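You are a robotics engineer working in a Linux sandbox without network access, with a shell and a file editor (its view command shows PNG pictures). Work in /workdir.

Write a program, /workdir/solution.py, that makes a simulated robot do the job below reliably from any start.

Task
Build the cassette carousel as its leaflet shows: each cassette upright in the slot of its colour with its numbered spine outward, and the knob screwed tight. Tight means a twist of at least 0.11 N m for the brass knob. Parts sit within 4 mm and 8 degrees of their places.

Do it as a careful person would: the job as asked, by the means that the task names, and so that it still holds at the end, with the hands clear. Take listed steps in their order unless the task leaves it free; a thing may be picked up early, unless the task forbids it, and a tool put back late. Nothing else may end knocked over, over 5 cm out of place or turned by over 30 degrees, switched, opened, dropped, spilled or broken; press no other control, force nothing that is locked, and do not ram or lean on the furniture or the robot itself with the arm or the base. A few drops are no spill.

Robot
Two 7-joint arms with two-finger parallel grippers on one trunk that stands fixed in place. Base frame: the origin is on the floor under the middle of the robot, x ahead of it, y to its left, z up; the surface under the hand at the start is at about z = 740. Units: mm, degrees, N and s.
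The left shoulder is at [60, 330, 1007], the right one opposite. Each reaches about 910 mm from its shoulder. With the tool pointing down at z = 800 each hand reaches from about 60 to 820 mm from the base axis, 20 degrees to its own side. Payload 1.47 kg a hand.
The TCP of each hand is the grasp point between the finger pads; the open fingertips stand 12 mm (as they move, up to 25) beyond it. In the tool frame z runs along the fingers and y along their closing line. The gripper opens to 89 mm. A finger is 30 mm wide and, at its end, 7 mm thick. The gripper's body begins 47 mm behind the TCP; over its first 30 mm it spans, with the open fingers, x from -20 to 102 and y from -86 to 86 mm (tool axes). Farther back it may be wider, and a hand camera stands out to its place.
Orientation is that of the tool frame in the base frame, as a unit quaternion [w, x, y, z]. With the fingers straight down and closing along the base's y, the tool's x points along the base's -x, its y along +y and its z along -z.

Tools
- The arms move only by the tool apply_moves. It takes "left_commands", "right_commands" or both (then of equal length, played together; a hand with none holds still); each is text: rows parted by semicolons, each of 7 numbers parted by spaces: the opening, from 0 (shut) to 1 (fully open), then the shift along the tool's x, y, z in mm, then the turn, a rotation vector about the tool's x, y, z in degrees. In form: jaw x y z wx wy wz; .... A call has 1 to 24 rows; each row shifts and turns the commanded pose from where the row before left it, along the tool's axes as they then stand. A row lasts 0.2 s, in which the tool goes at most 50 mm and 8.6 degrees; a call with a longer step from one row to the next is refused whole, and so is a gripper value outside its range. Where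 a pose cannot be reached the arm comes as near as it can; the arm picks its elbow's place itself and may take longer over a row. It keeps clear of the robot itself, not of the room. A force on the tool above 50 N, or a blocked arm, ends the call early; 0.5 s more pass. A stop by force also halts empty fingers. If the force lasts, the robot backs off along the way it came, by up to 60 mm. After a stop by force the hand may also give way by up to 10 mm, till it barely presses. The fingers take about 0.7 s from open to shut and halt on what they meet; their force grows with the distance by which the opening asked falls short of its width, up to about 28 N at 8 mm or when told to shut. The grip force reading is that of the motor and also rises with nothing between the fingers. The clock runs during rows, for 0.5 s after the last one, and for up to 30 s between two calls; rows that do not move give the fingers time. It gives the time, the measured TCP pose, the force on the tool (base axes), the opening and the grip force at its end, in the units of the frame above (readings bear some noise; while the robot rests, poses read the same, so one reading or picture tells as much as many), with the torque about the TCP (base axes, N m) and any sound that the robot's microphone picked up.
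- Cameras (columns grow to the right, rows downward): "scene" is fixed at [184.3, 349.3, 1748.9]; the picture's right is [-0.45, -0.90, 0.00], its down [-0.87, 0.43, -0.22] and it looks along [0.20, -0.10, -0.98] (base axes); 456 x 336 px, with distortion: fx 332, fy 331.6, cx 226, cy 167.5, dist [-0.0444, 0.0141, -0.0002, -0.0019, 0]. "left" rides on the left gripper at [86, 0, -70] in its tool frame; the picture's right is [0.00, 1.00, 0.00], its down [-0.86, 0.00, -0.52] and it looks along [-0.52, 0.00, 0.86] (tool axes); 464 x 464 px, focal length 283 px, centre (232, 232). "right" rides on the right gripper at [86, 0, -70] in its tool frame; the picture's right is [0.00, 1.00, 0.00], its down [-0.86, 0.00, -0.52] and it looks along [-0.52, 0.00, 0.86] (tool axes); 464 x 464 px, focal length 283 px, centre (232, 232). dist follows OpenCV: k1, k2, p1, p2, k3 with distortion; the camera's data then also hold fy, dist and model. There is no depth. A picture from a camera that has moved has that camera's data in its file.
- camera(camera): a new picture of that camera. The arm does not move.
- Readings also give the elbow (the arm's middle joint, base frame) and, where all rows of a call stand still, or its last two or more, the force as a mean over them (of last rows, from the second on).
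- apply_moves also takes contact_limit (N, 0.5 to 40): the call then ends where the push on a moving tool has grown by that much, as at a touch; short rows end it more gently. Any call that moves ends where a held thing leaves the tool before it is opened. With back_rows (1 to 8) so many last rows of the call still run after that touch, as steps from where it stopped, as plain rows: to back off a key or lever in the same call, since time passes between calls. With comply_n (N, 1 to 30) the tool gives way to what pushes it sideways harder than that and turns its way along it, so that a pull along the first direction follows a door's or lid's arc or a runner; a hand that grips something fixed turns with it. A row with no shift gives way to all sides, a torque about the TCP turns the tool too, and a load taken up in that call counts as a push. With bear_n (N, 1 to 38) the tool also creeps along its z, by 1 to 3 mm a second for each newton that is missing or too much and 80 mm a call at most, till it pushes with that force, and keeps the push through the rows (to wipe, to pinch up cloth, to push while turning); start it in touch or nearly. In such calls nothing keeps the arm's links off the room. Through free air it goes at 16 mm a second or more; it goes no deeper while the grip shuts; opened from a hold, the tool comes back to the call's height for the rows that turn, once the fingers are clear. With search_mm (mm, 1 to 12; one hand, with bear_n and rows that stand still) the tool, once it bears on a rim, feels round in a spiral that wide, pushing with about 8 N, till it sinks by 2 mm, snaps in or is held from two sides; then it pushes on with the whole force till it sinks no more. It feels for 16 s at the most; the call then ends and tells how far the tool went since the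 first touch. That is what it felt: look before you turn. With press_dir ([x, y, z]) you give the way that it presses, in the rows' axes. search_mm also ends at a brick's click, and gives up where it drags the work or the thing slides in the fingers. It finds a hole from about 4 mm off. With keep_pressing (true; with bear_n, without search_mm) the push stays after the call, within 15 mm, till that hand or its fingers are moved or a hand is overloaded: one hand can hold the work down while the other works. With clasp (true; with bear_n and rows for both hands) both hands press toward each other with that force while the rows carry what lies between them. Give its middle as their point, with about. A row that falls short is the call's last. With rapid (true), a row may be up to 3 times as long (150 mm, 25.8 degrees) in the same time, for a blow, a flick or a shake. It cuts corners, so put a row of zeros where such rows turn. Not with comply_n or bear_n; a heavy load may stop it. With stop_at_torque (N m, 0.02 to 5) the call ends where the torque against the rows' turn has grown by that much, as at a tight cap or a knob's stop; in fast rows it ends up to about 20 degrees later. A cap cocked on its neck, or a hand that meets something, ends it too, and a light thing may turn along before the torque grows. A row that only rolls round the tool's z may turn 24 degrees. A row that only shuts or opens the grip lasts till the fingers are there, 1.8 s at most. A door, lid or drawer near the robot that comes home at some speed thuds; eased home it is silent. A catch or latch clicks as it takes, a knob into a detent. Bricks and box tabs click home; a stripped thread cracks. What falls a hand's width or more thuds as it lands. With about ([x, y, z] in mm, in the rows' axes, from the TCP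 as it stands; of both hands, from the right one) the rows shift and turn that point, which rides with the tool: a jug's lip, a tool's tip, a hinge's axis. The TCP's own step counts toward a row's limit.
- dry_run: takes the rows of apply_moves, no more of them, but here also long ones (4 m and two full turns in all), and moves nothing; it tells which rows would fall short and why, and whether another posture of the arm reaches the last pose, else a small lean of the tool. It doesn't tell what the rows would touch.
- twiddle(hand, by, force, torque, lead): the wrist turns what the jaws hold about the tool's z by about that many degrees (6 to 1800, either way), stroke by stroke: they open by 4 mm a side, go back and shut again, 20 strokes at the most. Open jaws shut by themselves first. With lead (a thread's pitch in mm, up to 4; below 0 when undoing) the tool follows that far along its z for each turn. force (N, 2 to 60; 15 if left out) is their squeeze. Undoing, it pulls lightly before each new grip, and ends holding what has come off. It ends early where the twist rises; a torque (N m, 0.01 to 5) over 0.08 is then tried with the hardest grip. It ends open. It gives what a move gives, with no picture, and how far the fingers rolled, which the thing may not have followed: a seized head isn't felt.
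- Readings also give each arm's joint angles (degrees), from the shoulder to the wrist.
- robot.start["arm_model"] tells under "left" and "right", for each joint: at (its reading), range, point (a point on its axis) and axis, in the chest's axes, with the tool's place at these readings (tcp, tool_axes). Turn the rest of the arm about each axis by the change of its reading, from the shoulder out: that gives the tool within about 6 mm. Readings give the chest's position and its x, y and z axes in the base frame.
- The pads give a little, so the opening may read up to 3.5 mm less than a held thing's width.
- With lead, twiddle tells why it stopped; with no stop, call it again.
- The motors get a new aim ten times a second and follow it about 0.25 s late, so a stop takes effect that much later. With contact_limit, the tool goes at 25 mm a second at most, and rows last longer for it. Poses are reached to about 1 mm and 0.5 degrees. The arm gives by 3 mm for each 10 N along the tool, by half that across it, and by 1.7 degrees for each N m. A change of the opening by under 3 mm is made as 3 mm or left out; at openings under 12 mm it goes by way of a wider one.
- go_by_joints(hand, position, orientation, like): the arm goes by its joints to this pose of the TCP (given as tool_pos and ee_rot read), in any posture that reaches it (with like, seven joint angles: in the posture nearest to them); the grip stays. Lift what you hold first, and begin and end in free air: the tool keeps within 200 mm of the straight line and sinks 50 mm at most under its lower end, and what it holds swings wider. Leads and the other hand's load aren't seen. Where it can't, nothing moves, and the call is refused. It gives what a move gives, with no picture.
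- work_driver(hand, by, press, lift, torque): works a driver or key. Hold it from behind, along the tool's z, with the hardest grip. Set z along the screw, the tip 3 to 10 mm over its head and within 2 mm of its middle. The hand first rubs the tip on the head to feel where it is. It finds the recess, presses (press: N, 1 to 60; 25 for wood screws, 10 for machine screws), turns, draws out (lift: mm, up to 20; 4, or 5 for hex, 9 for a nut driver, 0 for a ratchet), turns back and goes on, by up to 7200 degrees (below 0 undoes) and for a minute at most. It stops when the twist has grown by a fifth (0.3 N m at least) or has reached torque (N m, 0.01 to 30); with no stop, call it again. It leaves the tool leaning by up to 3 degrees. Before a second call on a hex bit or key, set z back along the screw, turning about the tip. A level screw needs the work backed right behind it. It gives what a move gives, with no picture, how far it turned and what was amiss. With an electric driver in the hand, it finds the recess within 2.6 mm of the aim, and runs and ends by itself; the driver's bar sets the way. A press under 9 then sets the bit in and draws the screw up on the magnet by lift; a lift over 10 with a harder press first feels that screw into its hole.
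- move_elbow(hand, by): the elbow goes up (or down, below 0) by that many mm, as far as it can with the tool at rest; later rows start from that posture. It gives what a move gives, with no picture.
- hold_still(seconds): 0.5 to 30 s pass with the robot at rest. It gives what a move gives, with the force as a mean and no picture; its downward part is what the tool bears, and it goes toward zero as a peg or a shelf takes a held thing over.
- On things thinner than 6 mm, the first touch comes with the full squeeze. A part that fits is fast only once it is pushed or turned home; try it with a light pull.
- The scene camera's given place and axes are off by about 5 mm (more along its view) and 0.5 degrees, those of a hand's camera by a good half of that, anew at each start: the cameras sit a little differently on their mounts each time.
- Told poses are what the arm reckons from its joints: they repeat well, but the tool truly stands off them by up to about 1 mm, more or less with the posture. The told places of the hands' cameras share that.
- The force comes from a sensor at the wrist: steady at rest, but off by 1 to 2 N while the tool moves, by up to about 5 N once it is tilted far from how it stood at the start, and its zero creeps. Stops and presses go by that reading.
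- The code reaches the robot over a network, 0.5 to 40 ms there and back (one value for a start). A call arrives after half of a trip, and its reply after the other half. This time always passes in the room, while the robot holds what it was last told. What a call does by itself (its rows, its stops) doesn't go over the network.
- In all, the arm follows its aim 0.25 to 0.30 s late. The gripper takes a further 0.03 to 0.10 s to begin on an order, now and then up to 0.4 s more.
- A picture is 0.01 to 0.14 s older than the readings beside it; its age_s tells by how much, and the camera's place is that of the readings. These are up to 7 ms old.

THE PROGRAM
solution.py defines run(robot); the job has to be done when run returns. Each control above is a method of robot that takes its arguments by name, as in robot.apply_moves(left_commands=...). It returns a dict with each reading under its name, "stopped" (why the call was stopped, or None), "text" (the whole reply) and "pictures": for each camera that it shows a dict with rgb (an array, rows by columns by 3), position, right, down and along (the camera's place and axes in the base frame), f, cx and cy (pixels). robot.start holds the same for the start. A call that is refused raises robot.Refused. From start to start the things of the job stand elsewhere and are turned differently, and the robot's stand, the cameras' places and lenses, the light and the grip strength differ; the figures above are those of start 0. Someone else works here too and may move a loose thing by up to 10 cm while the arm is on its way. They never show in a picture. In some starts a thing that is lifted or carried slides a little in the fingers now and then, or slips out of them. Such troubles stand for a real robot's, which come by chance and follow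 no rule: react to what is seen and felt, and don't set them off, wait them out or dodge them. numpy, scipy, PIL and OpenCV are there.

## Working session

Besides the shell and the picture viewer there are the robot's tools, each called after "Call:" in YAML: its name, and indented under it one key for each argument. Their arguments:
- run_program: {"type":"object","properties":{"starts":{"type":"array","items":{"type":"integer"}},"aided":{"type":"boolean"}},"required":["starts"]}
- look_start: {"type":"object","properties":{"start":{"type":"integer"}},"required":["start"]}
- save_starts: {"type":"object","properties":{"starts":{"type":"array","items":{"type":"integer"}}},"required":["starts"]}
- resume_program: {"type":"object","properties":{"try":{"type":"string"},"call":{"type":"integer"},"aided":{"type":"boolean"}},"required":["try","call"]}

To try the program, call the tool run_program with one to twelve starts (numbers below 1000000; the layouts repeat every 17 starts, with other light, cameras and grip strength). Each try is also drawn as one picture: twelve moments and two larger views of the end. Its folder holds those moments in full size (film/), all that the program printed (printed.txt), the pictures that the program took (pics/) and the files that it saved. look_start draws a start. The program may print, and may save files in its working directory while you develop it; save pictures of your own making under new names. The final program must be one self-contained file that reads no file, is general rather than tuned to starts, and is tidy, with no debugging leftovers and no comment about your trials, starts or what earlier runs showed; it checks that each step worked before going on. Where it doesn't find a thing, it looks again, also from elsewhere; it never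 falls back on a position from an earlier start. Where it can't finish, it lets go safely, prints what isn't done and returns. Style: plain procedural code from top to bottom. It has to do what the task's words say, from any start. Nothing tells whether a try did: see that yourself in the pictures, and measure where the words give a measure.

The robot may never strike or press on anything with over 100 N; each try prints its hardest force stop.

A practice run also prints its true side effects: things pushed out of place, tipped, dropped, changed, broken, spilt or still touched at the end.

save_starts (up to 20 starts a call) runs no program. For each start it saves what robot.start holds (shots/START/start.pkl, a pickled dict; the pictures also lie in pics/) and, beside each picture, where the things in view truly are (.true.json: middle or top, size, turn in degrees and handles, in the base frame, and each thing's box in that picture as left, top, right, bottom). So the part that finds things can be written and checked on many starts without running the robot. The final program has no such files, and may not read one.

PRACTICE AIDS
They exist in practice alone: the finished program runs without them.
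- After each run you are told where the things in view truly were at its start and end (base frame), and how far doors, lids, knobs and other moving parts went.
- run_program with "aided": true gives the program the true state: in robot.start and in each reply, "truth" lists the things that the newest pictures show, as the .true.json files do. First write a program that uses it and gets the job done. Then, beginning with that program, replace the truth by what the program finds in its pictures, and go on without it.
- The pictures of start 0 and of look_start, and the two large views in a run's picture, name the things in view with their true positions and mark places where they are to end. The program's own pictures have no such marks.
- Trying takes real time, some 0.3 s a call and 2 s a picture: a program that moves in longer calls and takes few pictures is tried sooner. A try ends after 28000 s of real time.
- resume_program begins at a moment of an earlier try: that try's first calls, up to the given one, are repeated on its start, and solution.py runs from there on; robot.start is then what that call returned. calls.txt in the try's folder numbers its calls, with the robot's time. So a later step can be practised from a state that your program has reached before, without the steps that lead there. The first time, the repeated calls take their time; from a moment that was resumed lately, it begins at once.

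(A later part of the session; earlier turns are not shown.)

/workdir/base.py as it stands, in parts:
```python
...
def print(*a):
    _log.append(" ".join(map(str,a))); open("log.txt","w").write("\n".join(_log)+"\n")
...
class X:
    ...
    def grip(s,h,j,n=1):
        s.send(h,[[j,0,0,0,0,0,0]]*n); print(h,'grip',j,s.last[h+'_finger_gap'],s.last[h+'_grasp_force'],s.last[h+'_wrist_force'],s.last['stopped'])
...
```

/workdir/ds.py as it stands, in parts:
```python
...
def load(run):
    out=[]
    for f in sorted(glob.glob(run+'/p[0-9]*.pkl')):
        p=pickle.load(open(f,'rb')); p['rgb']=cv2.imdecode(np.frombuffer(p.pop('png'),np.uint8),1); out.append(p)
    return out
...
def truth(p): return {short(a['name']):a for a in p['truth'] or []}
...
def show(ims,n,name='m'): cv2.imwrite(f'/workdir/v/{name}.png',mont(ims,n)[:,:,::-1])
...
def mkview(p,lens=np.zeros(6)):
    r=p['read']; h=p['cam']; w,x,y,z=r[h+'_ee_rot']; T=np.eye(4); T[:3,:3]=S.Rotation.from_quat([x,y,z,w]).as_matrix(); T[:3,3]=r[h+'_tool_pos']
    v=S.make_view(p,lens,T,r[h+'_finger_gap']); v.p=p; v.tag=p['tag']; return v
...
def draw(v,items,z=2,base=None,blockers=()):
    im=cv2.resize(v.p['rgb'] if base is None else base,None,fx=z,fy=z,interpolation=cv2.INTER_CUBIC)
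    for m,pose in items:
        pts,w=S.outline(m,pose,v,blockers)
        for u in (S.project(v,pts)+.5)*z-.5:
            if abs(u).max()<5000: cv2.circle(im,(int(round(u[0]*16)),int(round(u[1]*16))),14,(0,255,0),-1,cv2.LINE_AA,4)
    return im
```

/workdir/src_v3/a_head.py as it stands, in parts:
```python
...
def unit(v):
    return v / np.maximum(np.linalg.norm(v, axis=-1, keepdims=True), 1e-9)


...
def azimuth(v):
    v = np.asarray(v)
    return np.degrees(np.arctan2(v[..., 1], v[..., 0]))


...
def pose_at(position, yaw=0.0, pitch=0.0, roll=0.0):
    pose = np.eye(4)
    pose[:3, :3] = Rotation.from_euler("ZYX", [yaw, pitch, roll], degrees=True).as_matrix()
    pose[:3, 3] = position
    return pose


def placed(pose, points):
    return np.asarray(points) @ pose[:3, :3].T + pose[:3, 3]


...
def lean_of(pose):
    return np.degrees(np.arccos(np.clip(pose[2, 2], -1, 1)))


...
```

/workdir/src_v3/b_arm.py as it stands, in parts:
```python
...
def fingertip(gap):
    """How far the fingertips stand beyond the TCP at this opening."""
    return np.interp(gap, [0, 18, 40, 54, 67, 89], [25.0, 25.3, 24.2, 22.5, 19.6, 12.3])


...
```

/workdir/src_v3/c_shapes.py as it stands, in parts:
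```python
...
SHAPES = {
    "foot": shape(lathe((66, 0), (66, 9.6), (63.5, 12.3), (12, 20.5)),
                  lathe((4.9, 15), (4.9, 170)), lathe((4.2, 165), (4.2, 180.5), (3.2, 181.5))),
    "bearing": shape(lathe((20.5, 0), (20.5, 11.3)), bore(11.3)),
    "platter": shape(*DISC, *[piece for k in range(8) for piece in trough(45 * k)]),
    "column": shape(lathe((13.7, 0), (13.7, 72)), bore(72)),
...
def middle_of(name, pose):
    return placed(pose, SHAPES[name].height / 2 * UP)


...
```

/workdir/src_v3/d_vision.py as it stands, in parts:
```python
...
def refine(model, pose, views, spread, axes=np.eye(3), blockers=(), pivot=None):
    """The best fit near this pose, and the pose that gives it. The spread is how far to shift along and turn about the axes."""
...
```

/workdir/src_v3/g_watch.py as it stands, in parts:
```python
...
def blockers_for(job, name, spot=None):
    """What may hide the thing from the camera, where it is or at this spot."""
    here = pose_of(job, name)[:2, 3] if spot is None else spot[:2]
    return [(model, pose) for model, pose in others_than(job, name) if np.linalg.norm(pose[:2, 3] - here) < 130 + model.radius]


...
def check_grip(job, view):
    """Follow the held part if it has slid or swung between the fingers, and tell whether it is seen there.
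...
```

```bash
cd /workdir && cat > t19.py <<'EOF'
from ds import *
import sys,glob
rows=[]
for f in sorted(glob.glob('runs/02[6-9]_*/p[0-9]*.pkl')+glob.glob('runs/03*/p[0-9]*.pkl')):
    p=pickle.load(open(f,'rb')); j=p['job']
    if not j['held'] or j['held'] not in truth(p): continue
    r=p['read']; w,x,y,z=r['left_ee_rot']; T=np.eye(4); T[:3,:3]=S.Rotation.from_quat([x,y,z,w]).as_matrix(); T[:3,3]=r['left_tool_pos']
    t=truth(p)[j['held']]; pose=T@j['grip']; axes=S.pose_at([0,0,0],S.azimuth(T[:3,1])+90)[:3,:3]
    off=(np.array(t['centre'])-S.middle_of(j['held'],pose))@axes
    rows.append((f,j['held'],off,t['tilt'],S.lean_of(pose),np.degrees(np.arctan2(T[2,0],-T[2,2]))))
pickle.dump(rows,open('v/held.pkl','wb')); print(len(rows))
for f,n,off,t,l,ht in rows:
    if np.abs(off).max()>4 or abs(t-l)>2.5: print(f[5:-4],n,off.round(0),t,round(l),'hand',round(ht))
EOF
python3 t19.py
```

```text
527
026_start1/p029 platter [ 1.  1. -0.] 6 0 hand -35
026_start1/p030 platter [ 2.  1. -0.] 6 0 hand -35
026_start1/p074 blue [-1.  1. -4.] 0 0 hand 10
026_start1/p075 blue [-0. -0. -4.] 0 0 hand 10
026_start1/p076 blue [-3.  0. -2.] 3 0 hand 7
026_start1/p077 blue [-4.  0. -2.] 3 0 hand 7
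026_start1/p078 blue [-4.  1. -1.] 3 0 hand 7
026_start1/p080 blue [-4.  0. -1.] 4 1 hand 6
026_start1/p081 blue [-4.  0. -2.] 3 0 hand 7
026_start1/p082 blue [-4.  1. -2.] 3 0 hand 6
026_start1/p083 blue [-3.  1. -1.] 3 0 hand 7
026_start1/p084 blue [-4.  1. -2.] 3 0 hand 7
026_start1/p085 blue [-4.  1. -2.] 3 0 hand 6
026_start1/p090 teal [-0. -0. -5.] 1 0 hand 0
026_start1/p091 teal [-0.  0. -6.] 0 0 hand 0
027_start12/p038 platter [ 4. -1.  0.] 1 0 hand -32
027_start12/p066 pink [ 0.  0. -7.] 1 0 hand 10
027_start12/p067 pink [ 1.  1. -6.] 1 0 hand 10
027_start12/p078 blue [ 1. -0. -6.] 1 0 hand 10
027_start12/p079 blue [ 1.  0. -6.] 1 0 hand 10
027_start12/p095 knob [-0.  1. -4.] 6 1 hand -1
027_start12/p096 knob [-0.  0.  0.] 7 0 hand -4
027_start12/p097 knob [-0.  0. -1.] 6 0 hand -4
027_start12/p098 knob [-0.  0. -1.] 6 0 hand -4
027_start12/p099 knob [ 0.  0. -0.] 6 0 hand -4
027_start12/p100 knob [ 0.  0. -0.] 6 0 hand -4
027_start12/p101 knob [-0.  0. -0.] 7 0 hand -4
027_start12/p102 knob [ 0.  0. -0.] 7 0 hand -4
027_start12/p103 knob [-0.  1. -0.] 7 0 hand -4
027_start12/p104 knob [ 0.  0. -0.] 7 0 hand -4
027_start12/p105 knob [-0. -0. -1.] 6 0 hand -4
027_start4/p019 platter [ 2. -0. -0.] 4 0 hand -35
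027_start8/p020 platter [ 5. -1.  0.] 0 1 hand -34
027_start8/p021 platter [ 5. -1.  0.] 0 0 hand -35
027_start8/p048 red [ 1. -0. -5.] 1 0 hand 10
027_start8/p049 red [ 1. -0. -6.] 2 0 hand 11
027_start8/p060 purple [ 1. -0. -5.] 0 0 hand 0
027_start8/p061 purple [ 1. -1. -5.] 0 0 hand 0
027_start9/p042 red [ 1.  1. -2.] 3 0 hand 3
027_start9/p044 red [ 1.  1. -2.] 3 0 hand 3
029_start16/p047 red [ 0.  0. -6.] 0 0 hand 0
029_start16/p062 blue [ -2.  -1. -13.] 0 0 hand 1
029_start16/p075 teal [ 0. -0. -8.] 0 0 hand 1
029_start17/p055 crown [-2. -1.  0.] 6 0 hand -10
030_start10/p040 blue [ 6. -1.  2.] 13 0 hand 0
030_start10/p041 blue [ 6. -0.  5.] 12 0 hand 0
030_start12/p047 green [ -2.   1. -10.] 1 0 hand 0
030_start12/p063 pink [ 1. -0. -5.] 1 0 hand 10
030_start12/p071 blue [ 1.  0. -6.] 1 0 hand 10
030_start13/p048 pink [ 1.  0. -5.] 0 0 hand 0
030_start13/p051 purple [ 1. -0. -6.] 1 0 hand 0
030_start4/p045 red [-1.  1. -5.] 0 0 hand 0
030_start4/p063 purple [-0. -0. -7.] 0 0 hand 0
030_start5/p032 pink [ 0.  0. -5.] 0 0 hand 0
030_start5/p043 teal [ 1.  0. -6.] 0 0 hand 0
030_start5/p044 teal [ 8. -1.  2.] 11 0 hand 1
030_start5/p045 teal [ 7. -1.  3.] 10 0 hand 0
```

```bash
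cd /workdir && cat > t20.py <<'EOF'
from ds import *
import sys
def one(f):
    p=pickle.load(open(f if f.endswith('pkl') else f'runs/{f}.pkl','rb')); p['rgb']=cv2.imdecode(np.frombuffer(p.pop('png'),np.uint8),1); return p
if __name__=='__main__':
    ims=[]
    for f in sys.argv[1:]:
        p=one(f); j=p['job']; v=mkview(p,j['lens']); im=draw(v,[(S.SHAPES[j['held']],v.tool@j['grip'])],2)
        ims.append(im[250:850,264:664] if j['held']!='platter' else cv2.resize(im,(600,600))[:,100:500])
    show(ims,4)
EOF
python3 t20.py 030_start10/p039 030_start10/p040 027_start12/p095 029_start17/p055 026_start1/p029 027_start4/p019 029_start16/p062 030_start5/p044
```

```text
(no output)
```

View /workdir/v/m.png

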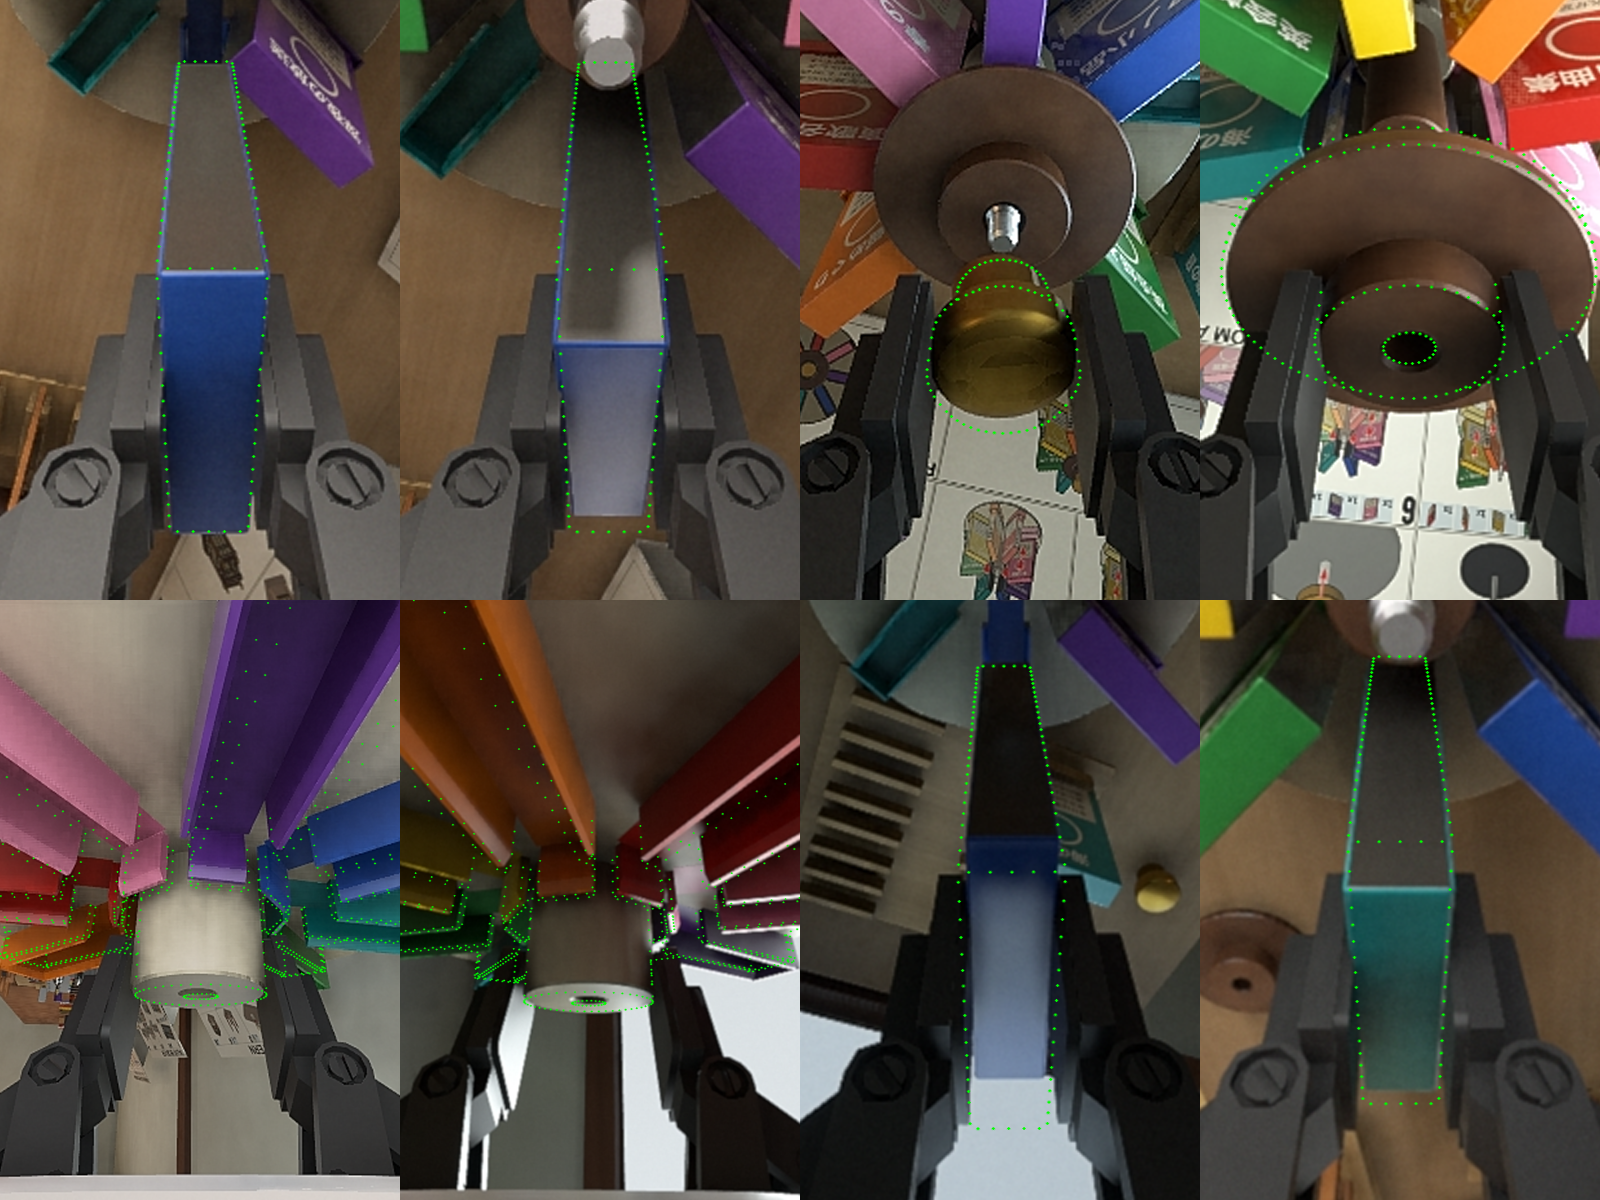

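```bash
cd /workdir && cat > t21.py <<'EOF'
from ds import *
from t20 import one
import sys,collections
S.log=lambda *a:LOG.append(a)
LOG=[]
rows=pickle.load(open('v/held.pkl','rb'))
def cases(kinds):
    for f,n,off,t,l,ht in rows:
        k='cassette' if n in S.SLOTS else n
        if k not in kinds or l>3 : continue
        if '026_start1/p07' in f and f[-5] in '789' or '026_start1/p08' in f or '027_start12/p10' in f: continue
        p=one(f); j=p['job']; v=mkview(p,j['lens']); job=S.SimpleNamespace(**j); job.reply=p['read']; job.arm=S.SimpleNamespace(hand='left'); job.lost=set(getattr(job,'lost',()))
        yield f,k,p,v,job,off,t
def judge(f,p,v,job):
    t=truth(p)[job.held]; pose=v.tool@job.grip; axes=S.pose_at([0,0,0],S.azimuth(v.tool[:3,1])+90)[:3,:3]
    return (S.middle_of(job.held,pose)-t['centre'])@axes,S.lean_of(pose)-t['tilt']
if __name__=='__main__':
    R=collections.defaultdict(list)
    for f,k,p,v,job,off,t in cases(sys.argv[1:]):
        LOG.clear(); ok=S.check_grip(job,v); e,dl=judge(f,p,v,job); moved=np.abs(off).max()>2.5 or t>2
        R[k].append((moved,LOG[-1][2],LOG[-1][3],*e,dl))
        if not ok or np.abs(e).max()>2.6 or abs(dl)>2.2: print(f[5:-4],job.held,'true',off.round(0),t,'| ok',ok,'still %.2f fit %.2f'%LOG[-1][2:4],LOG[-1][4].round(1),'lean %.1f'%LOG[-1][5],'| err',e.round(1),'%.1f'%dl)
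    for k,r in R.items():
        r=np.array(r); u=r[r[:,0]==0]; print(k,len(r),'unmoved',len(u),'still pct',np.percentile(u[:,1],[0,10,50,90]).round(2),'fit',np.percentile(u[:,2],[0,10,50,90]).round(2),'rms',np.sqrt((r[:,3:]**2).mean(0)).round(2),'mean',r[:,3:].mean(0).round(2))
EOF
export OMP_NUM_THREADS=1; (python3 t21.py cassette > v/o1.txt 2>&1 &); python3 t21.py bearing platter column crown knob; sleep 15; cat v/o1.txt
```

```text
026_start1/p028 platter true [ 3.  1. -1.] 0 | ok True still 0.69 fit 0.73 [-0.6 -0.1  0.5] lean 0.9 | err [-3.1 -0.6  0.7] 0.0
026_start1/p029 platter true [ 1.  1. -0.] 6 | ok True still 0.45 fit 0.58 [-2.9 -0.   0.2] lean 3.8 | err [-1.4 -1.3  0.2] -5.7
026_start1/p030 platter true [ 2.  1. -0.] 6 | ok True still 0.45 fit 0.59 [-3.2 -0.   0.3] lean 3.9 | err [-1.8 -1.2  0.1] -5.8
027_start12/p036 platter true [ 3. -1. -0.] 0 | ok True still 0.72 fit 0.73 [-0.5 -0.1  0.2] lean 0.3 | err [-3.   0.7  0.1] 0.2
027_start12/p037 platter true [ 3. -1.  0.] 2 | ok True still 0.49 fit 0.69 [-2.  -0.1  0.2] lean 2.2 | err [-4.6  0.6  0.1] 0.2
027_start12/p038 platter true [ 4. -1.  0.] 1 | ok True still 0.68 fit 0.69 [-0.3 -0.  -0.1] lean 0.3 | err [-4.5  1.1 -0.2] -0.7
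027_start12/p095 knob true [-0.  1. -4.] 6 | ok True still 0.45 fit 0.77 [ 0.6 -0.  -3.7] lean 3.7 | err [-0.1 -0.7  0.5] -2.3
027_start12/p096 knob true [-0.  0.  0.] 7 | ok True still 0.80 fit 0.82 [ 0.  -0.3  0.1] lean 1.1 | err [ 0.3 -0.1 -0. ] -6.7
027_start12/p097 knob true [-0.  0. -1.] 6 | ok True still 0.76 fit 0.82 [ 1.1 -0.   0.2] lean 3.7 | err [ 0.4 -0.2  0.6] -5.7
027_start12/p098 knob true [-0.  0. -1.] 6 | ok True still 0.71 fit 0.81 [ 1.1 -0.   0.2] lean 3.3 | err [ 0.2 -0.1  0.9] -5.7
027_start12/p099 knob true [ 0.  0. -0.] 6 | ok True still 0.75 fit 0.81 [ 0.6 -0.3  0. ] lean 2.2 | err [-0.2 -0.   0.5] -5.7
027_start4/p018 platter true [ 3. -1. -1.] 0 | ok True still 0.99 fit 0.99 [ 0.  -0.1  0.1] lean 0.0 | err [-2.6  0.5  0.6] 0.0
027_start4/p019 platter true [ 2. -0. -0.] 4 | ok True still 0.62 fit 1.00 [-3.  -0.1 -0.2] lean 4.2 | err [-3.4  0.   0.1] 0.2
027_start4/p020 platter true [ 3.  0. -0.] 0 | ok True still 0.85 fit 0.88 [ 0.5  0.1 -0.2] lean 0.3 | err [-2.8 -0.   0.4] 0.5
027_start4/p021 platter true [ 3. -1.  0.] 1 | ok True still 0.83 fit 0.87 [ 0.5  0.  -0.6] lean 0.2 | err [-3.3  0.6 -0.4] -0.7
027_start4/p022 platter true [3. 0. 0.] 0 | ok True still 0.86 fit 0.87 [-0.1  0.  -0.7] lean 0.2 | err [-3.2 -0.2 -0.2] 0.4
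027_start4/p023 platter true [3. 1. 0.] 1 | ok True still 0.91 fit 0.91 [-0.2  0.1 -0.2] lean 0.5 | err [-3.2 -0.6 -0.2] -0.7
027_start4/p024 platter true [3. 0. 0.] 0 | ok True still 0.84 fit 0.85 [ 0.1  0.  -0.6] lean 0.4 | err [-3.4 -0.1 -0.2] 0.4
027_start4/p025 platter true [ 3. -1.  0.] 1 | ok True still 0.85 fit 0.85 [ 0.  -0.  -0.3] lean 0.6 | err [-3.1  0.8 -0.4] -0.4
027_start4/p026 platter true [3. 0. 0.] 0 | ok True still 0.77 fit 0.84 [ 0.5  0.2 -0.7] lean 0.7 | err [-2.9 -0.  -0.2] 0.3
027_start4/p027 platter true [ 4. -0. -0.] 1 | ok True still 0.85 fit 0.86 [ 0.4  0.1 -0.3] lean 0.6 | err [-3.6  0.5  0.3] -0.5
027_start4/p028 platter true [3. 0. 0.] 1 | ok True still 0.85 fit 0.86 [ 0.3  0.1 -0.5] lean 0.6 | err [-3.  -0.2 -0.3] -0.6
027_start5/p075 knob true [ 1.  1. -0.] 0 | ok True still 0.55 fit 0.74 [ 1.3 -0.  -0.6] lean 4.6 | err [-0.5 -0.6 -0.4] 4.6
027_start8/p019 platter true [ 4. -1.  0.] 0 | ok True still 0.75 fit 0.76 [0.  0.2 0.5] lean 0.3 | err [-4.   1.2 -0.1] 0.2
027_start8/p020 platter true [ 5. -1.  0.] 0 | ok True still 0.78 fit 0.78 [-0.   0.1  0.5] lean 0.6 | err [-4.8  1.1 -0.1] 0.5
027_start8/p021 platter true [ 5. -1.  0.] 0 | ok True still 0.76 fit 0.76 [0.1 0.  0.3] lean 0.2 | err [-4.7  0.8 -0. ] 0.1
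027_start8/p022 platter true [ 4. -1. -0.] 2 | ok True still 0.62 fit 0.74 [-1.2  0.  -0.1] lean 1.4 | err [-3.9  1.3  0.1] -1.8
027_start8/p023 platter true [ 4. -1.  0.] 2 | ok True still 0.65 fit 0.73 [-1.3  0.1 -0.1] lean 1.6 | err [-3.6  1.3 -0.1] -1.6
027_start8/p024 platter true [ 4. -1.  0.] 2 | ok True still 0.62 fit 0.74 [-1.4  0.  -0.1] lean 2.1 | err [-3.8  1.4 -0.1] -1.7
030_start2/p049 knob true [-0. -0. -1.] 0 | ok True still 0.34 fit 0.65 [2.1 0.3 0.8] lean 5.5 | err [0.8 0.8 1.3] 5.5
030_start4/p029 platter true [ 0. -1. -4.] 0 | ok True still 0.44 fit 0.57 [ 1.1 -0.  -4. ] lean 1.0 | err [-0.4  0.7  3.9] 0.4
030_start4/p030 platter true [ 0. -1. -4.] 0 | ok True still 0.42 fit 0.57 [ 0.3  0.1 -4.4] lean 0.4 | err [-0.3  0.6  3.8] 0.4
030_start4/p031 platter true [-0. -0. -3.] 1 | ok True still 0.42 fit 0.56 [-0.   0.  -4.4] lean 0.2 | err [0.1 0.4 3.3] -0.8
bearing 29 unmoved 29 still pct [0.68 0.81 1.02 1.23] fit [0.78 0.9  1.11 1.31] rms [0.81 0.51 0.34 0.29] mean [ 0.34 -0.06  0.14  0.13]
platter 54 unmoved 27 still pct [0.51 0.66 0.8  0.98] fit [0.7  0.72 0.84 0.99] rms [2.4  0.78 0.97 1.24] mean [-1.65  0.25  0.36 -0.29]
column 25 unmoved 25 still pct [0.68 0.72 1.04 1.26] fit [0.74 0.79 1.06 1.36] rms [0.79 0.6  0.33 0.43] mean [ 0.35 -0.01 -0.06 -0.08]
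crown 27 unmoved 26 still pct [0.66 0.72 0.93 1.09] fit [0.68 0.79 0.97 1.11] rms [0.76 0.59 0.42 0.5 ] mean [0.29 0.   0.01 0.03]
knob 35 unmoved 30 still pct [0.34 0.6  0.94 1.2 ] fit [0.56 0.7  1.01 1.27] rms [0.64 0.48 0.47 2.43] mean [-0.35 -0.07  0.2  -0.43]
026_start1/p074 blue true [-1.  1. -4.] 0 | ok True still 0.82 fit 1.03 [-0.1  0.2 -4.5] lean 0.1 | err [ 0.5 -0.6  4.2] 0.2
026_start1/p075 blue true [-0. -0. -4.] 0 | ok True still 0.33 fit 0.86 [ 6.1  0.  -2.7] lean 3.1 | err [3.1 0.2 1.5] 3.1
026_start1/p076 blue true [-3.  0. -2.] 3 | ok True still 0.69 fit 0.71 [-3.   0.2 -0.4] lean 1.7 | err [ 3.3 -0.4  1.8] -3.0
027_start9/p041 red true [-0.  1. -0.] 0 | ok True still 0.38 fit 0.93 [-4.1 -0.1  3.5] lean 2.8 | err [-1.4 -1.1  3.4] 2.8
027_start9/p042 red true [ 1.  1. -2.] 3 | ok True still 0.93 fit 1.01 [-3.1 -0.1  1.3] lean 1.9 | err [-1.  -1.3  2.4] -2.8
027_start9/p043 red true [ 2.  1. -3.] 2 | ok True still 0.97 fit 0.97 [-1.9 -0.1  1. ] lean 1.7 | err [-1.5 -0.9  3.2] -1.5
027_start9/p044 red true [ 1.  1. -2.] 3 | ok True still 0.83 fit 0.83 [-2.1  0.1  1.5] lean 1.1 | err [-0.8 -0.6  2.4] -2.8
029_start16/p063 blue true [-1. -0. -0.] 2 | ok True still 0.73 fit 1.09 [4.5 0.1 1.7] lean 2.6 | err [3.  0.3 1.8] 0.6
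029_start16/p064 blue true [-3. -0. -2.] 1 | ok True still 1.09 fit 1.09 [ 0.2  0.  -0.1] lean 0.2 | err [2.6 0.4 1.8] -0.7
029_start16/p065 blue true [-3. -0. -2.] 1 | ok True still 1.08 fit 1.08 [ 0.4  0.  -0. ] lean 0.2 | err [3.3 0.1 2.4] -0.7
029_start16/p066 blue true [-3. -1. -2.] 1 | ok True still 1.07 fit 1.07 [0.5 0.  0.3] lean 0.1 | err [3.  0.7 2.1] -0.7
029_start16/p067 blue true [-3. -0. -2.] 1 | ok True still 1.09 fit 1.09 [ 0.1  0.  -0. ] lean 0.3 | err [2.8 0.2 2.1] -0.8
029_start16/p069 blue true [-3. -0. -2.] 1 | ok True still 1.09 fit 1.09 [ 0.5 -0.   0.3] lean 0.5 | err [3.2 0.4 2.4] -0.8
029_start16/p070 blue true [-3. -0. -2.] 1 | ok True still 1.09 fit 1.09 [0.3 0.1 0.2] lean 0.3 | err [3.4 0.  1.7] -0.9
030_start10/p040 blue true [ 6. -1.  2.] 13 | ok True still -0.01 fit 0.78 [ 0.1  0.  -3.2] lean 0.3 | err [-5.9  0.7 -4.9] -12.7
030_start10/p041 blue true [ 6. -0.  5.] 12 | ok True still 0.39 fit 0.42 [ 0.7 -0.2 -0.4] lean 0.4 | err [-6.1  0.3 -5. ] -11.6
030_start4/p045 red true [-1.  1. -5.] 0 | ok True still 0.41 fit 0.45 [-0.7  0.  -1.8] lean 0.5 | err [ 0.7 -0.5  4.6] 0.1
030_start5/p020 green true [ 1.  0. -3.] 0 | ok True still 0.75 fit 0.92 [-0.6  0.3 -2.3] lean 0.6 | err [-0.8 -0.1  2.7] 0.4
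030_start5/p044 teal true [ 8. -1.  2.] 11 | ok True still 0.03 fit 0.48 [ 1.9  0.  -2.5] lean 1.4 | err [-7.8  0.9 -2. ] -10.7
030_start5/p045 teal true [ 7. -1.  3.] 10 | ok True still -0.08 fit 0.48 [ 1.5  0.2 -2.6] lean 0.7 | err [-7.1  0.9 -2.9] -9.9
cassette 340 unmoved 289 still pct [0.23 0.8  1.02 1.21] fit [0.49 0.84 1.03 1.21] rms [1.11 0.68 0.85 1.34] mean [ 0.   -0.11  0.04 -0.1 ]
```

```bash
cd /workdir && cat > t22.py <<'EOF'
from t21 import *
import time
def variant(w=3,starts=(-12,-6,0,6,12),pen=(0.02,0.004,0.008),acc=(1.0,0.04),piv=-3,sx=0.8):
    def check(job,view):
        model,pose,blockers=S.SHAPES[job.held],view.tool@job.grip,S.blockers_for(job,job.held)
        across=np.abs(S.unit(model.edges[:,1])@job.grip[1,:3])>0.6
        model=S.SimpleNamespace(**{**vars(model),'edges':np.repeat(model.edges,np.where(across,w,1) if w else across*1,0)})
        axes=S.pose_at([0,0,0],S.azimuth(view.tool[:3,1])+90)[:3,:3]; pivot=S.placed(view.tool,(S.fingertip(job.width)+piv)*S.UP)
        still,_=S.refine(model,pose,[view],[.3,.2,.3,0,.2,0],axes,blockers)
        out=[]
        for a,dz in [(a,0) for a in starts]+[(0,-6),(0,-12)]:
            F=S.pose_at(pivot,S.azimuth(axes[:,0])); st=S.pose_at(dz*S.UP)@F@S.pose_at([0,0,0],0,a)@np.linalg.inv(F)@pose
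            fit,sl=S.refine(model,st,[view],[sx,.2,2.5,0,2.5,0],axes,blockers,pivot+dz*S.UP)
            D=np.linalg.inv(F)@sl@np.linalg.inv(pose)@F; ch=np.array([D[0,3],D[2,3],np.degrees(np.arcsin(D[0,2]))])
            out.append((fit-np.abs(ch)@pen,fit,sl,ch))
        sc,fit,sl,ch=max(out,key=lambda t:t[0])
        LOG.append((0,0,still,fit,ch,S.lean_of(sl)))
        if sc>acc[0]*still+acc[1]: job.grip=np.linalg.inv(view.tool)@sl
        return fit>.35
    return check
def evaluate(C,check,verbose=True):
    R=[]; last=None
    for f,k,p,v,job0,off,t in C:
        job=S.SimpleNamespace(**vars(job0)); key=(f[:-8],job.held); n=int(f[-7:-4])
        if last and last[0]==key and last[1]==n-1: job.grip=last[2]
        LOG.clear(); ok=check(job,v); e,dl=judge(f,p,v,job); last=(key,n,job.grip)
        if k=='platter' and f<'runs/028': e[0]+=3.3
        R.append((*e,dl,LOG[-1][3]))
        if verbose and (not ok or np.abs(e).max()>2.6 or abs(dl)>2.2): print('  ',f[5:-4],job.held,'true',off.round(0),t,'| ok',ok,'still %.2f fit %.2f'%LOG[-1][2:4],LOG[-1][4].round(1),'| err',e.round(1),'%.1f'%dl)
    R=np.array(R); print('n',len(R),'rms',np.sqrt((R[:,:4]**2).mean(0)).round(2),'bad',int(((np.abs(R[:,:3]).max(1)>2.6)|(np.abs(R[:,3])>2.2)).sum()),'minfit',np.sort(R[:,4])[:3].round(2),flush=True)
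if __name__=='__main__':
    C=list(cases(sys.argv[1].split(',')))
    if sys.argv[1]=='cassette':
        hot={(c[0][:-8],c[4].held) for c in C if np.abs(c[5]).max()>2.2 or c[6]>1}
        C=[c for c in C if (c[0][:-8],c[4].held) in hot or c[4].held in('blue','yellow')]
    for a in sys.argv[2:]:
        t=time.time(); print(a); evaluate(C,S.check_grip if a=='old' else eval(f'variant({a.rstrip("!")})'),a.endswith('!'))
EOF
export OMP_NUM_THREADS=1; (python3 t22.py knob,crown,bearing,column old 'w=0!' 'w=1!' 'w=2!' > v/o1.txt 2>&1 &); python3 t22.py cassette old w=0 'w=2!' 'w=4!' w=1;  cat v/o1.txt
```

```text
old
n 116 rms [0.75 0.54 0.4  1.38] bad 7 minfit [0.56 0.65 0.66]bash:  2798 Killed                     python3 t22.py cassette old w=0 'w=2!' 'w=4!' w=1
```

```bash
cd /workdir && free -m | head -2; python3 - <<'EOF'
s=open('t21.py').read()
s=s.replace("        p=one(f)","        if k=='cassette' and not((f[:-8],n) in HOT or n=='blue'): continue\n        p=one(f)")
s=s.replace("def cases","HOT={(f[:-8],n) for f,n,off,t,l,ht in rows if np.abs(off).max()>2.4 or t>1}\ndef cases")
s=s.replace("        yield f,k","        v.rgb=None; p['rgb']=None\n        yield f,k")
open('t21.py','w').write(s)
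s=open('t22.py').read(); i=s.index("    if sys.argv[1]=='cassette'"); j=s.index("    for a in sys.argv[2:]"); open('t22.py','w').write(s[:i]+s[j:])
EOF
export OMP_NUM_THREADS=1; python3 t22.py cassette old w=0 'w=2!' 'w=4!' w=1;  cat v/o1.txt
```

```text
               total        used        free      shared  buff/cache   available
Mem:            3984        1302        2753          13         105        2682
old
n 109 rms [1.75 0.66 1.4  2.3 ] bad 22 minfit [0.42 0.45 0.48]
w=0
n 109 rms [0.81 0.65 0.97 0.61] bad 5 minfit [0.56 0.69 0.7 ]
w=2!
   026_start2/p022 green true [ 1. -0. -4.] 0 | ok True still 0.68 fit 1.31 [-1.7 -6.4  1.1] | err [-3.   0.2 -2.8] 1.2
   027_start9/p041 red true [-0.  1. -0.] 0 | ok True still 1.06 fit 1.32 [-1.1  5.3 -1.3] | err [-1.5 -0.2  3.6] 1.2
   029_start15/p028 green true [1. 0. 1.] 0 | ok True still 1.30 fit 1.32 [-0.5 -0.5  0.4] | err [-3.5 -0.1 -2.3] 1.1
   030_start13/p044 red true [ 1. -1. -0.] 0 | ok True still 1.31 fit 1.45 [-2.1 -1.2  0.4] | err [-3.1  0.6 -0.7] 0.4
   030_start13/p049 pink true [ 1. -0.  1.] 0 | ok True still 1.40 fit 1.50 [ 0.  -0.8  2.2] | err [-3.7  0.2 -2.2] 0.4
   030_start13/p052 purple true [ 1. -0.  0.] 0 | ok True still 1.29 fit 1.38 [-1.5 -1.5  0.9] | err [-3.1  0.1 -2. ] 0.9
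   030_start14/p037 blue true [-0.  0. -0.] 0 | ok True still 0.96 fit 1.09 [-2.2 -1.2  1. ] | err [-2.8 -0.4 -1. ] 1.0
   030_start2/p031 pink true [0. 1. 1.] 0 | ok True still 1.23 fit 1.38 [-2.  -1.2  1.1] | err [-2.9 -1.  -2.2] 0.9
   030_start4/p046 red true [-0.  0. -4.] 1 | ok True still 1.43 fit 1.52 [-0.3  0.4  0.9] | err [-3.1  0.3 -1.8] -0.5
   030_start4/p049 pink true [0. 0. 1.] 1 | ok True still 1.19 fit 1.37 [-2.  -1.3  1.4] | err [-3.5 -0.4 -2.1] -0.2
   030_start4/p064 purple true [ 0. -0.  1.] 0 | ok True still 1.11 fit 1.27 [-1.6 -2.   1.5] | err [-4.5  0.4 -3.4] 1.9
   030_start5/p021 green true [ 0.  0. -2.] 0 | ok True still 1.01 fit 1.20 [-1.9 -2.1  1.1] | err [-3.6 -0.1 -2.5] 0.7
n 109 rms [1.52 0.57 1.24 0.68] bad 12 minfit [0.49 0.69 1.  ]
w=4!
   027_start9/p041 red true [-0.  1. -0.] 0 | ok True still 0.99 fit 1.36 [-0.1  3.6  3.1] | err [-2.7 -0.3  2.7] 3.3
   029_start15/p028 green true [1. 0. 1.] 0 | ok True still 1.23 fit 1.32 [-1.4 -1.3  0.9] | err [-3.2 -0.1 -2.3] 1.0
   030_start13/p044 red true [ 1. -1. -0.] 0 | ok True still 1.44 fit 1.55 [-1.9 -1.   0.2] | err [-2.7  0.6 -0.5] 0.3
   030_start13/p049 pink true [ 1. -0.  1.] 0 | ok True still 1.44 fit 1.56 [-1.6 -0.9  1.2] | err [-3.3  0.2 -2. ] 0.9
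   030_start4/p046 red true [-0.  0. -4.] 1 | ok True still 1.50 fit 1.59 [-0.1  0.6  0.8] | err [-2.8  0.2 -1.7] -0.5
   030_start4/p049 pink true [0. 0. 1.] 1 | ok True still 1.31 fit 1.45 [-2.  -1.3  1.4] | err [-3.4 -0.4 -2.1] -0.2
   030_start4/p064 purple true [ 0. -0.  1.] 0 | ok True still 1.23 fit 1.35 [-1.7 -2.1  1.5] | err [-3.9  0.4 -3. ] 1.6
   030_start5/p021 green true [ 0.  0. -2.] 0 | ok True still 1.04 fit 1.17 [-2.3 -2.   0.2] | err [-3.  -0.  -2.6] 0.3
   030_start5/p039 blue true [ 1. -1. -0.] 1 | ok True still 1.39 fit 1.51 [-1.6 -2.5  0.9] | err [-2.8  0.8 -2.4] -0.5
n 109 rms [1.25 0.62 1.01 0.66] bad 9 minfit [0.76 0.82 0.83]
w=1
n 109 rms [1.66 0.62 1.61 0.85] bad 19 minfit [0.48 0.51 0.62]
old
n 116 rms [0.75 0.54 0.4  1.38] bad 7 minfit [0.56 0.65 0.66]
w=0!
   027_start12/p096 knob true [-0.  0.  0.] 7 | ok True still 0.96 fit 1.04 [-1.6 -0.9  1.5] | err [-1.2 -0.  -1.3] -6.6
   027_start12/p097 knob true [-0.  0. -1.] 6 | ok True still 0.98 fit 1.04 [-1.5 -1.2  1.3] | err [-1.  -0.2 -0.7] -5.3
   027_start12/p098 knob true [-0.  0. -1.] 6 | ok True still 0.92 fit 0.95 [-0.8 -0.6  0.1] | err [-1.2 -0.  -0.4] -5.5
   027_start12/p099 knob true [ 0.  0. -0.] 6 | ok True still 0.93 fit 1.00 [-1.5 -1.1  1.5] | err [-1.6  0.  -0.8] -5.5
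   027_start5/p075 knob true [ 1.  1. -0.] 0 | ok True still 0.55 fit 0.82 [-2.2 -2.6  0.1] | err [-2.8 -0.7 -2.4] 0.1
   027_start8/p079 knob true [ 1. -1. -1.] 0 | ok True still 0.83 fit 1.11 [-2.1 -2.6 -1. ] | err [-2.8  0.8 -1.9] 1.0
   027_start9/p072 knob true [-0.  1.  1.] 0 | ok True still 0.78 fit 1.09 [-1.5 -2.2 -1.8] | err [-1.4 -0.7 -2.7] 1.8
   029_start17/p015 bearing true [ 0. -0. -0.] 0 | ok True still 0.82 fit 0.97 [-0.2  0.3 -2.3] | err [-0.7  0.   0.4] 2.4
   030_start10/p065 knob true [ 1. -0. -0.] 0 | ok True still 0.68 fit 0.82 [-1.3 -1.7 -0.5] | err [-2.6  0.4 -1.6] 0.7
   030_start2/p049 knob true [-0. -0. -1.] 0 | ok True still 0.34 fit 1.03 [ 0.1 -0.1 -8.7] | err [-0.   0.3  1. ] 8.8
   030_start4/p079 knob true [0. 0. 0.] 0 | ok True still 0.56 fit 0.92 [-3.4 -4.6 -1.9] | err [-3.8 -0.1 -4.6] 2.0
n 116 rms [1.23 0.55 1.06 1.67] bad 11 minfit [0.73 0.78 0.78]
w=1!
   027_start12/p096 knob true [-0.  0.  0.] 7 | ok True still 0.80 fit 0.86 [-1.5 -0.8  1.7] | err [-1.  -0.  -1.1] -6.6
   027_start12/p097 knob true [-0.  0. -1.] 6 | ok True still 0.83 fit 0.86 [-0.9 -0.6  0.2] | err [-0.8 -0.2 -0.6] -5.3
   027_start12/p098 knob true [-0.  0. -1.] 6 | ok True still 0.79 fit 0.83 [-1.  -0.7  0.2] | err [-1.  -0.  -0.3] -5.5
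   027_start12/p099 knob true [ 0.  0. -0.] 6 | ok True still 0.81 fit 0.83 [-0.8 -0.5  0.2] | err [-1.4  0.  -0.7] -5.5
   027_start5/p075 knob true [ 1.  1. -0.] 0 | ok True still 0.65 fit 0.84 [-2.1 -2.5 -1. ] | err [-2.7 -0.6 -2.3] 1.0
   027_start9/p072 knob true [-0.  1.  1.] 0 | ok True still 0.77 fit 0.98 [-1.5 -2.2 -0.9] | err [-1.5 -0.7 -2.7] 1.0
   028_start3/p017 bearing true [-1.  1. -0.] 0 | ok True still 1.03 fit 1.21 [-1.1  0.6 -2.3] | err [ 0.1 -1.2  1. ] 2.3
   029_start17/p015 bearing true [ 0. -0. -0.] 0 | ok True still 0.84 fit 1.00 [-0.   0.5 -2.6] | err [-0.6 -0.1  0.6] 2.7
   030_start2/p049 knob true [-0. -0. -1.] 0 | ok True still 0.57 fit 1.01 [-0.9 -0.6 -8.2] | err [-1.   0.4  0.5] 8.3
   030_start4/p079 knob true [0. 0. 0.] 0 | ok True still 0.70 fit 0.86 [-3.  -4.2 -1.7] | err [-3.4 -0.1 -4.2] 1.8
   030_start5/p010 bearing true [-1.  0.  0.] 0 | ok True still 1.19 fit 1.28 [-0.2  0.6 -2.3] | err [ 0.8 -0.4  0.1] 2.4
n 116 rms [1.14 0.55 0.98 1.67] bad 11 minfit [0.77 0.83 0.83]
w=2!
   027_start12/p096 knob true [-0.  0.  0.] 7 | ok True still 0.90 fit 0.98 [-1.6 -0.9  1.5] | err [-1.1 -0.  -1.2] -6.6
   027_start12/p097 knob true [-0.  0. -1.] 6 | ok True still 0.93 fit 0.98 [-1.2 -0.9  0.8] | err [-0.9 -0.2 -0.6] -5.3
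   027_start12/p098 knob true [-0.  0. -1.] 6 | ok True still 0.88 fit 0.92 [-1.  -0.7  0.5] | err [-1.1 -0.  -0.3] -5.5
   027_start12/p099 knob true [ 0.  0. -0.] 6 | ok True still 0.90 fit 0.93 [-1.  -0.7  0.6] | err [-1.5  0.  -0.7] -5.5
   027_start5/p075 knob true [ 1.  1. -0.] 0 | ok True still 0.63 fit 0.88 [-2.2 -2.6 -1. ] | err [-2.8 -0.6 -2.4] 1.0
   027_start9/p072 knob true [-0.  1.  1.] 0 | ok True still 0.81 fit 1.06 [-1.4 -2.1 -1.7] | err [-1.4 -0.7 -2.6] 1.8
   029_start17/p015 bearing true [ 0. -0. -0.] 0 | ok True still 0.87 fit 1.02 [-0.1  0.5 -2.5] | err [-0.6 -0.1  0.5] 2.6
   030_start2/p049 knob true [-0. -0. -1.] 0 | ok True still 0.49 fit 1.05 [-0.8 -0.5 -8.1] | err [-0.9  0.4  0.5] 8.2
   030_start4/p079 knob true [0. 0. 0.] 0 | ok True still 0.67 fit 0.91 [-3.1 -4.3 -1.8] | err [-3.5 -0.1 -4.3] 1.9
   030_start5/p010 bearing true [-1.  0.  0.] 0 | ok True still 1.23 fit 1.32 [-0.3  0.5 -2.2] | err [ 0.8 -0.4 -0. ] 2.3
n 116 rms [1.18 0.55 1.01 1.65] bad 10 minfit [0.81 0.82 0.83]
```

```bash
cd /workdir && python3 - <<'EOF'
s=open('t22.py').read()
s=s.replace("def variant(w=3,","def variant(pure=0,w=0,")
s=s.replace("[sx,.2,2.5,0,2.5,0]","[sx,.2,2.5,0,2.5,0] if not pure else [sx,.2,pure,0,2.5,0] if a else [sx,.2,2.5,0,pure,0]")
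open('t22.py','w').write(s)
EOF
export OMP_NUM_THREADS=1; A='pure=.4,sx=.3,starts=(-15,-9,-3,0,3,9,15),acc=(1.1,.05)!'; B='pure=.4,sx=.4,starts=(-15,-9,-3,0,3,9,15),acc=(1,.12),pen=(.05,.004,.01),piv=-6!'; C='sx=.3,acc=(1,.1),pen=(.05,.004,.012)!'
(python3 t22.py knob,crown,bearing,column "$A" "$B" "$C" 2>&1 | grep -v 027_start12/p09 > v/o1.txt &); python3 t22.py cassette "$A" "$B" "$C"; sleep 60;  cat v/o1.txt
```

```text
pure=.4,sx=.3,starts=(-15,-9,-3,0,3,9,15),acc=(1.1,.05)!
   027_start9/p041 red true [-0.  1. -0.] 0 | ok True still 0.38 fit 0.87 [0.  4.3 0.2] | err [ 0.1 -1.2  4.4] 0.4
   030_start4/p045 red true [-1.  1. -5.] 0 | ok True still 0.41 fit 0.50 [-0.5 -5.3  0.9] | err [ 0.7 -0.5  4.6] 0.1
n 109 rms [0.9  0.66 0.88 0.47] bad 2 minfit [0.5  0.54 0.63]
pure=.4,sx=.4,starts=(-15,-9,-3,0,3,9,15),acc=(1,.12),pen=(.05,.004,.01),piv=-6!
   027_start9/p041 red true [-0.  1. -0.] 0 | ok True still 0.38 fit 0.88 [0.1 4.4 0.2] | err [ 0.2 -1.2  4.4] 0.4
   030_start10/p040 blue true [ 6. -1.  2.] 13 | ok True still -0.01 fit 0.78 [ 0.  -3.2 -0. ] | err [-5.8  0.8 -4.9] -12.7
   030_start10/p041 blue true [ 6. -0.  5.] 12 | ok True still 0.39 fit 0.42 [ 0.1  0.  -1.3] | err [-6.   0.3 -5. ] -11.6
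   030_start4/p045 red true [-1.  1. -5.] 0 | ok True still 0.41 fit 0.64 [-1.7 -5.7  0. ] | err [ 0.7 -0.5  4.6] 0.1
n 109 rms [0.98 0.65 1.03 1.7 ] bad 4 minfit [0.42 0.56 0.64]
sx=.3,acc=(1,.1),pen=(.05,.004,.012)!
   027_start9/p041 red true [-0.  1. -0.] 0 | ok True still 0.38 fit 1.02 [-0.3  2.9  3.7] | err [-2.1 -1.   3. ] 3.9
   027_start9/p043 red true [ 2.  1. -3.] 2 | ok True still 1.00 fit 1.06 [-0.1 -3.4 -2.8] | err [-2.1 -0.8  2.9] -0.7
   029_start16/p063 blue true [-1. -0. -0.] 2 | ok True still 0.72 fit 1.09 [-0.   1.3 -2.4] | err [2.8 0.2 1.6] 0.4
   029_start16/p065 blue true [-3. -0. -2.] 1 | ok True still 1.08 fit 1.08 [-0.  -0.1 -0.2] | err [3.1 0.1 2.3] -0.6
   029_start16/p066 blue true [-3. -1. -2.] 1 | ok True still 1.07 fit 1.07 [ 0.   0.3 -0.3] | err [2.9 0.7 2. ] -0.7
   029_start16/p067 blue true [-3. -0. -2.] 1 | ok True still 1.09 fit 1.09 [-0.  -0.  -0.1] | err [2.6 0.2 2. ] -0.8
   029_start16/p069 blue true [-3. -0. -2.] 1 | ok True still 1.09 fit 1.09 [-0.   0.3 -0.3] | err [3.1 0.4 2.3] -0.9
   029_start16/p070 blue true [-3. -0. -2.] 1 | ok True still 1.09 fit 1.09 [-0.1  0.2 -0.2] | err [ 3.2 -0.   1.6] -0.9
   030_start4/p045 red true [-1.  1. -5.] 0 | ok True still 0.41 fit 0.50 [-0.4 -5.3  1. ] | err [ 0.7 -0.5  4.6] 0.1
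n 109 rms [1.08 0.65 0.99 0.65] bad 9 minfit [0.5  0.53 0.63]
pure=.4,sx=.3,starts=(-15,-9,-3,0,3,9,15),acc=(1.1,.05)!
   027_start5/p075 knob true [ 1.  1. -0.] 0 | ok True still 0.55 fit 0.78 [ 0.1 -0.6 -5.7] | err [-0.6 -0.6 -0.5] 5.7
   030_start2/p049 knob true [-0. -0. -1.] 0 | ok True still 0.34 fit 1.02 [ 0.1 -0.2 -8.6] | err [-0.1  0.4  0.9] 8.8
n 116 rms [0.75 0.54 0.74 4.21] bad 7 minfit [0.66 0.68 0.69]
pure=.4,sx=.4,starts=(-15,-9,-3,0,3,9,15),acc=(1,.12),pen=(.05,.004,.01),piv=-6!
   027_start5/p075 knob true [ 1.  1. -0.] 0 | ok True still 0.55 fit 0.76 [-0.1 -0.6 -4.9] | err [-0.6 -0.6 -0.5] 5.0
   030_start2/p049 knob true [-0. -0. -1.] 0 | ok True still 0.34 fit 1.02 [-0.1  0.1 -8.9] | err [0.2 0.3 1.1] 9.1
n 116 rms [0.92 0.54 0.64 1.11] bad 5 minfit [0.56 0.68 0.71]
sx=.3,acc=(1,.1),pen=(.05,.004,.012)!
   027_start5/p075 knob true [ 1.  1. -0.] 0 | ok True still 0.55 fit 0.79 [-0.1 -0.9 -5.3] | err [-0.9 -0.5 -0.8] 5.3
   027_start9/p072 knob true [-0.  1.  1.] 0 | ok True still 0.78 fit 1.01 [-0.7 -1.3 -2.2] | err [-0.7 -0.8 -1.9] 2.2
   029_start17/p015 bearing true [ 0. -0. -0.] 0 | ok True still 0.82 fit 0.96 [-0.1  0.5 -2.5] | err [-0.6  0.   0.6] 2.6
   029_start17/p055 crown true [-2. -1.  0.] 6 | ok True still 0.65 fit 0.93 [-0.1  2.4  3.9] | err [1.4 0.6 2.1] -2.4
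   030_start2/p049 knob true [-0. -0. -1.] 0 | ok True still 0.34 fit 1.03 [ 0.  -0.2 -8.7] | err [-0.1  0.3  0.9] 8.8
n 116 rms [0.77 0.54 0.48 1.5 ] bad 9 minfit [0.67 0.68 0.68]
```

```bash
cd /workdir && awk '/== knob/{f=1} f' runs/027_start12/log.txt | grep -vE "travel|relocate" | head -40 | cut -c1-130; python3 t20.py 027_start5/p075 030_start2/p049 027_start12/p095 027_start12/p096 027_start9/p041 030_start4/p045 030_start4/p029 030_start4/p079
```

```text
== knob 794.1
  pic 93 call 629 foot [708.0, 197.0, 831.0] y147.0 t0 z[740.0, 922.0]
  pic 94 call 635 foot [708.0, 197.0, 831.0] y147.0 t0 z[740.0, 922.0]
  picked knob [550.7 172.2 775.1 230.    0. ] gap 31.6 fit 0.98 grip [ 0.3 -0.3 34.8] moved [0.19 0.15]
  pic 95 call 642 foot [708.0, 197.0, 831.0] y147.0 t0 z[740.0, 922.0] knob [709.0, 197.0, 956.0] y12.0 t6 z[939.0, 973.0]
  grip knob 0.45 0.77 [ 0.6 -0.  -3.7] 3.7
  aim knob [-0.29 -0.18] (0, 0)
    ! apply_moves call 646  the force on the tool changed by as much as  [-0.7  0.3 -1.5]
    sink 919.8 [-0.6  0.4 -0.3]
  pic 96 call 648 foot [708.0, 197.0, 831.0] y147.0 t0 z[740.0, 922.0] knob [708.0, 197.0, 959.0] y11.0 t7 z[941.0, 977.0]
  grip knob 0.8 0.82 [ 0.   -0.28  0.07] 1.15
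  aim knob [ 1.67 -0.2 ] (0, 2)
    ! apply_moves call 652  the force on the tool changed by as much as  [0.1 0.  0.4]
    sink 922.7 [0.  0.  1.7]
  pic 97 call 654 foot [708.0, 197.0, 831.0] y147.0 t0 z[740.0, 922.0] knob [710.0, 198.0, 957.0] y12.0 t6 z[939.0, 975.0]
  grip knob 0.76 0.82 [ 1.08 -0.    0.19] 3.7
  aim knob [-2.28 -0.75] (0, -2)
    ! apply_moves call 658  the force on the tool changed by as much as  [0.7 0.7 0.8]
    sink 920.6 [0.6 0.8 2. ]
  pic 98 call 660 foot [708.0, 197.0, 831.0] y147.0 t0 z[740.0, 922.0] knob [705.0, 197.0, 957.0] y12.0 t6 z[939.0, 975.0]
  grip knob 0.71 0.81 [ 1.08 -0.02  0.18] 3.3
  aim knob [ 1.31 -1.57] (2, 1)
    ! apply_moves call 664  the force on the tool changed by as much as  [ 0.2 -0.1  0.3]
    sink 922.8 [-0.1  0.2  1.2]
  pic 99 call 666 foot [708.0, 197.0, 831.0] y147.0 t0 z[740.0, 922.0] knob [709.0, 196.0, 957.0] y12.0 t6 z[939.0, 975.0]
  grip knob 0.75 0.81 [ 0.6  -0.31  0.02] 2.23
  aim knob [-2.57  0.88] (-2, -1)
    sink 920. [ 0.5 -0.4  0.8]
    ! apply_moves call 671  the force on the tool changed by as much as  [ 1.  -0.4  0.6]
    sink 919.9 [ 0.7 -0.2  1.5]
  pic 100 call 673 foot [708.0, 197.0, 831.0] y147.0 t0 z[740.0, 922.0] knob [706.0, 199.0, 957.0] y11.0 t6 z[939.0, 975.0]
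  grip knob 0.74 0.84 [1.02 0.09 0.09] 3.4
  aim knob [-0.66 -2.46] (2, -1)
    ! apply_moves call 677  the force on the tool changed by as much as  [0.  0.1 0.3]
    sink 922.9 [-0.2  0.5  1.4]
  pic 101 call 679 foot [708.0, 197.0, 831.0] y147.0 t0 z[740.0, 922.0] knob [708.0, 195.0, 957.0] y12.0 t7 z[939.0, 975.0]
  grip knob 0.8 0.87 [ 0.5  -0.26 -0.35] 1.61
  aim knob [0.49 2.26] (-2, 1)
    ! apply_moves call 683  the force on the tool changed by as much as  [-1.  -0.2 -0.2]
    sink 920.6 [-0.6  0.1  1.2]
```

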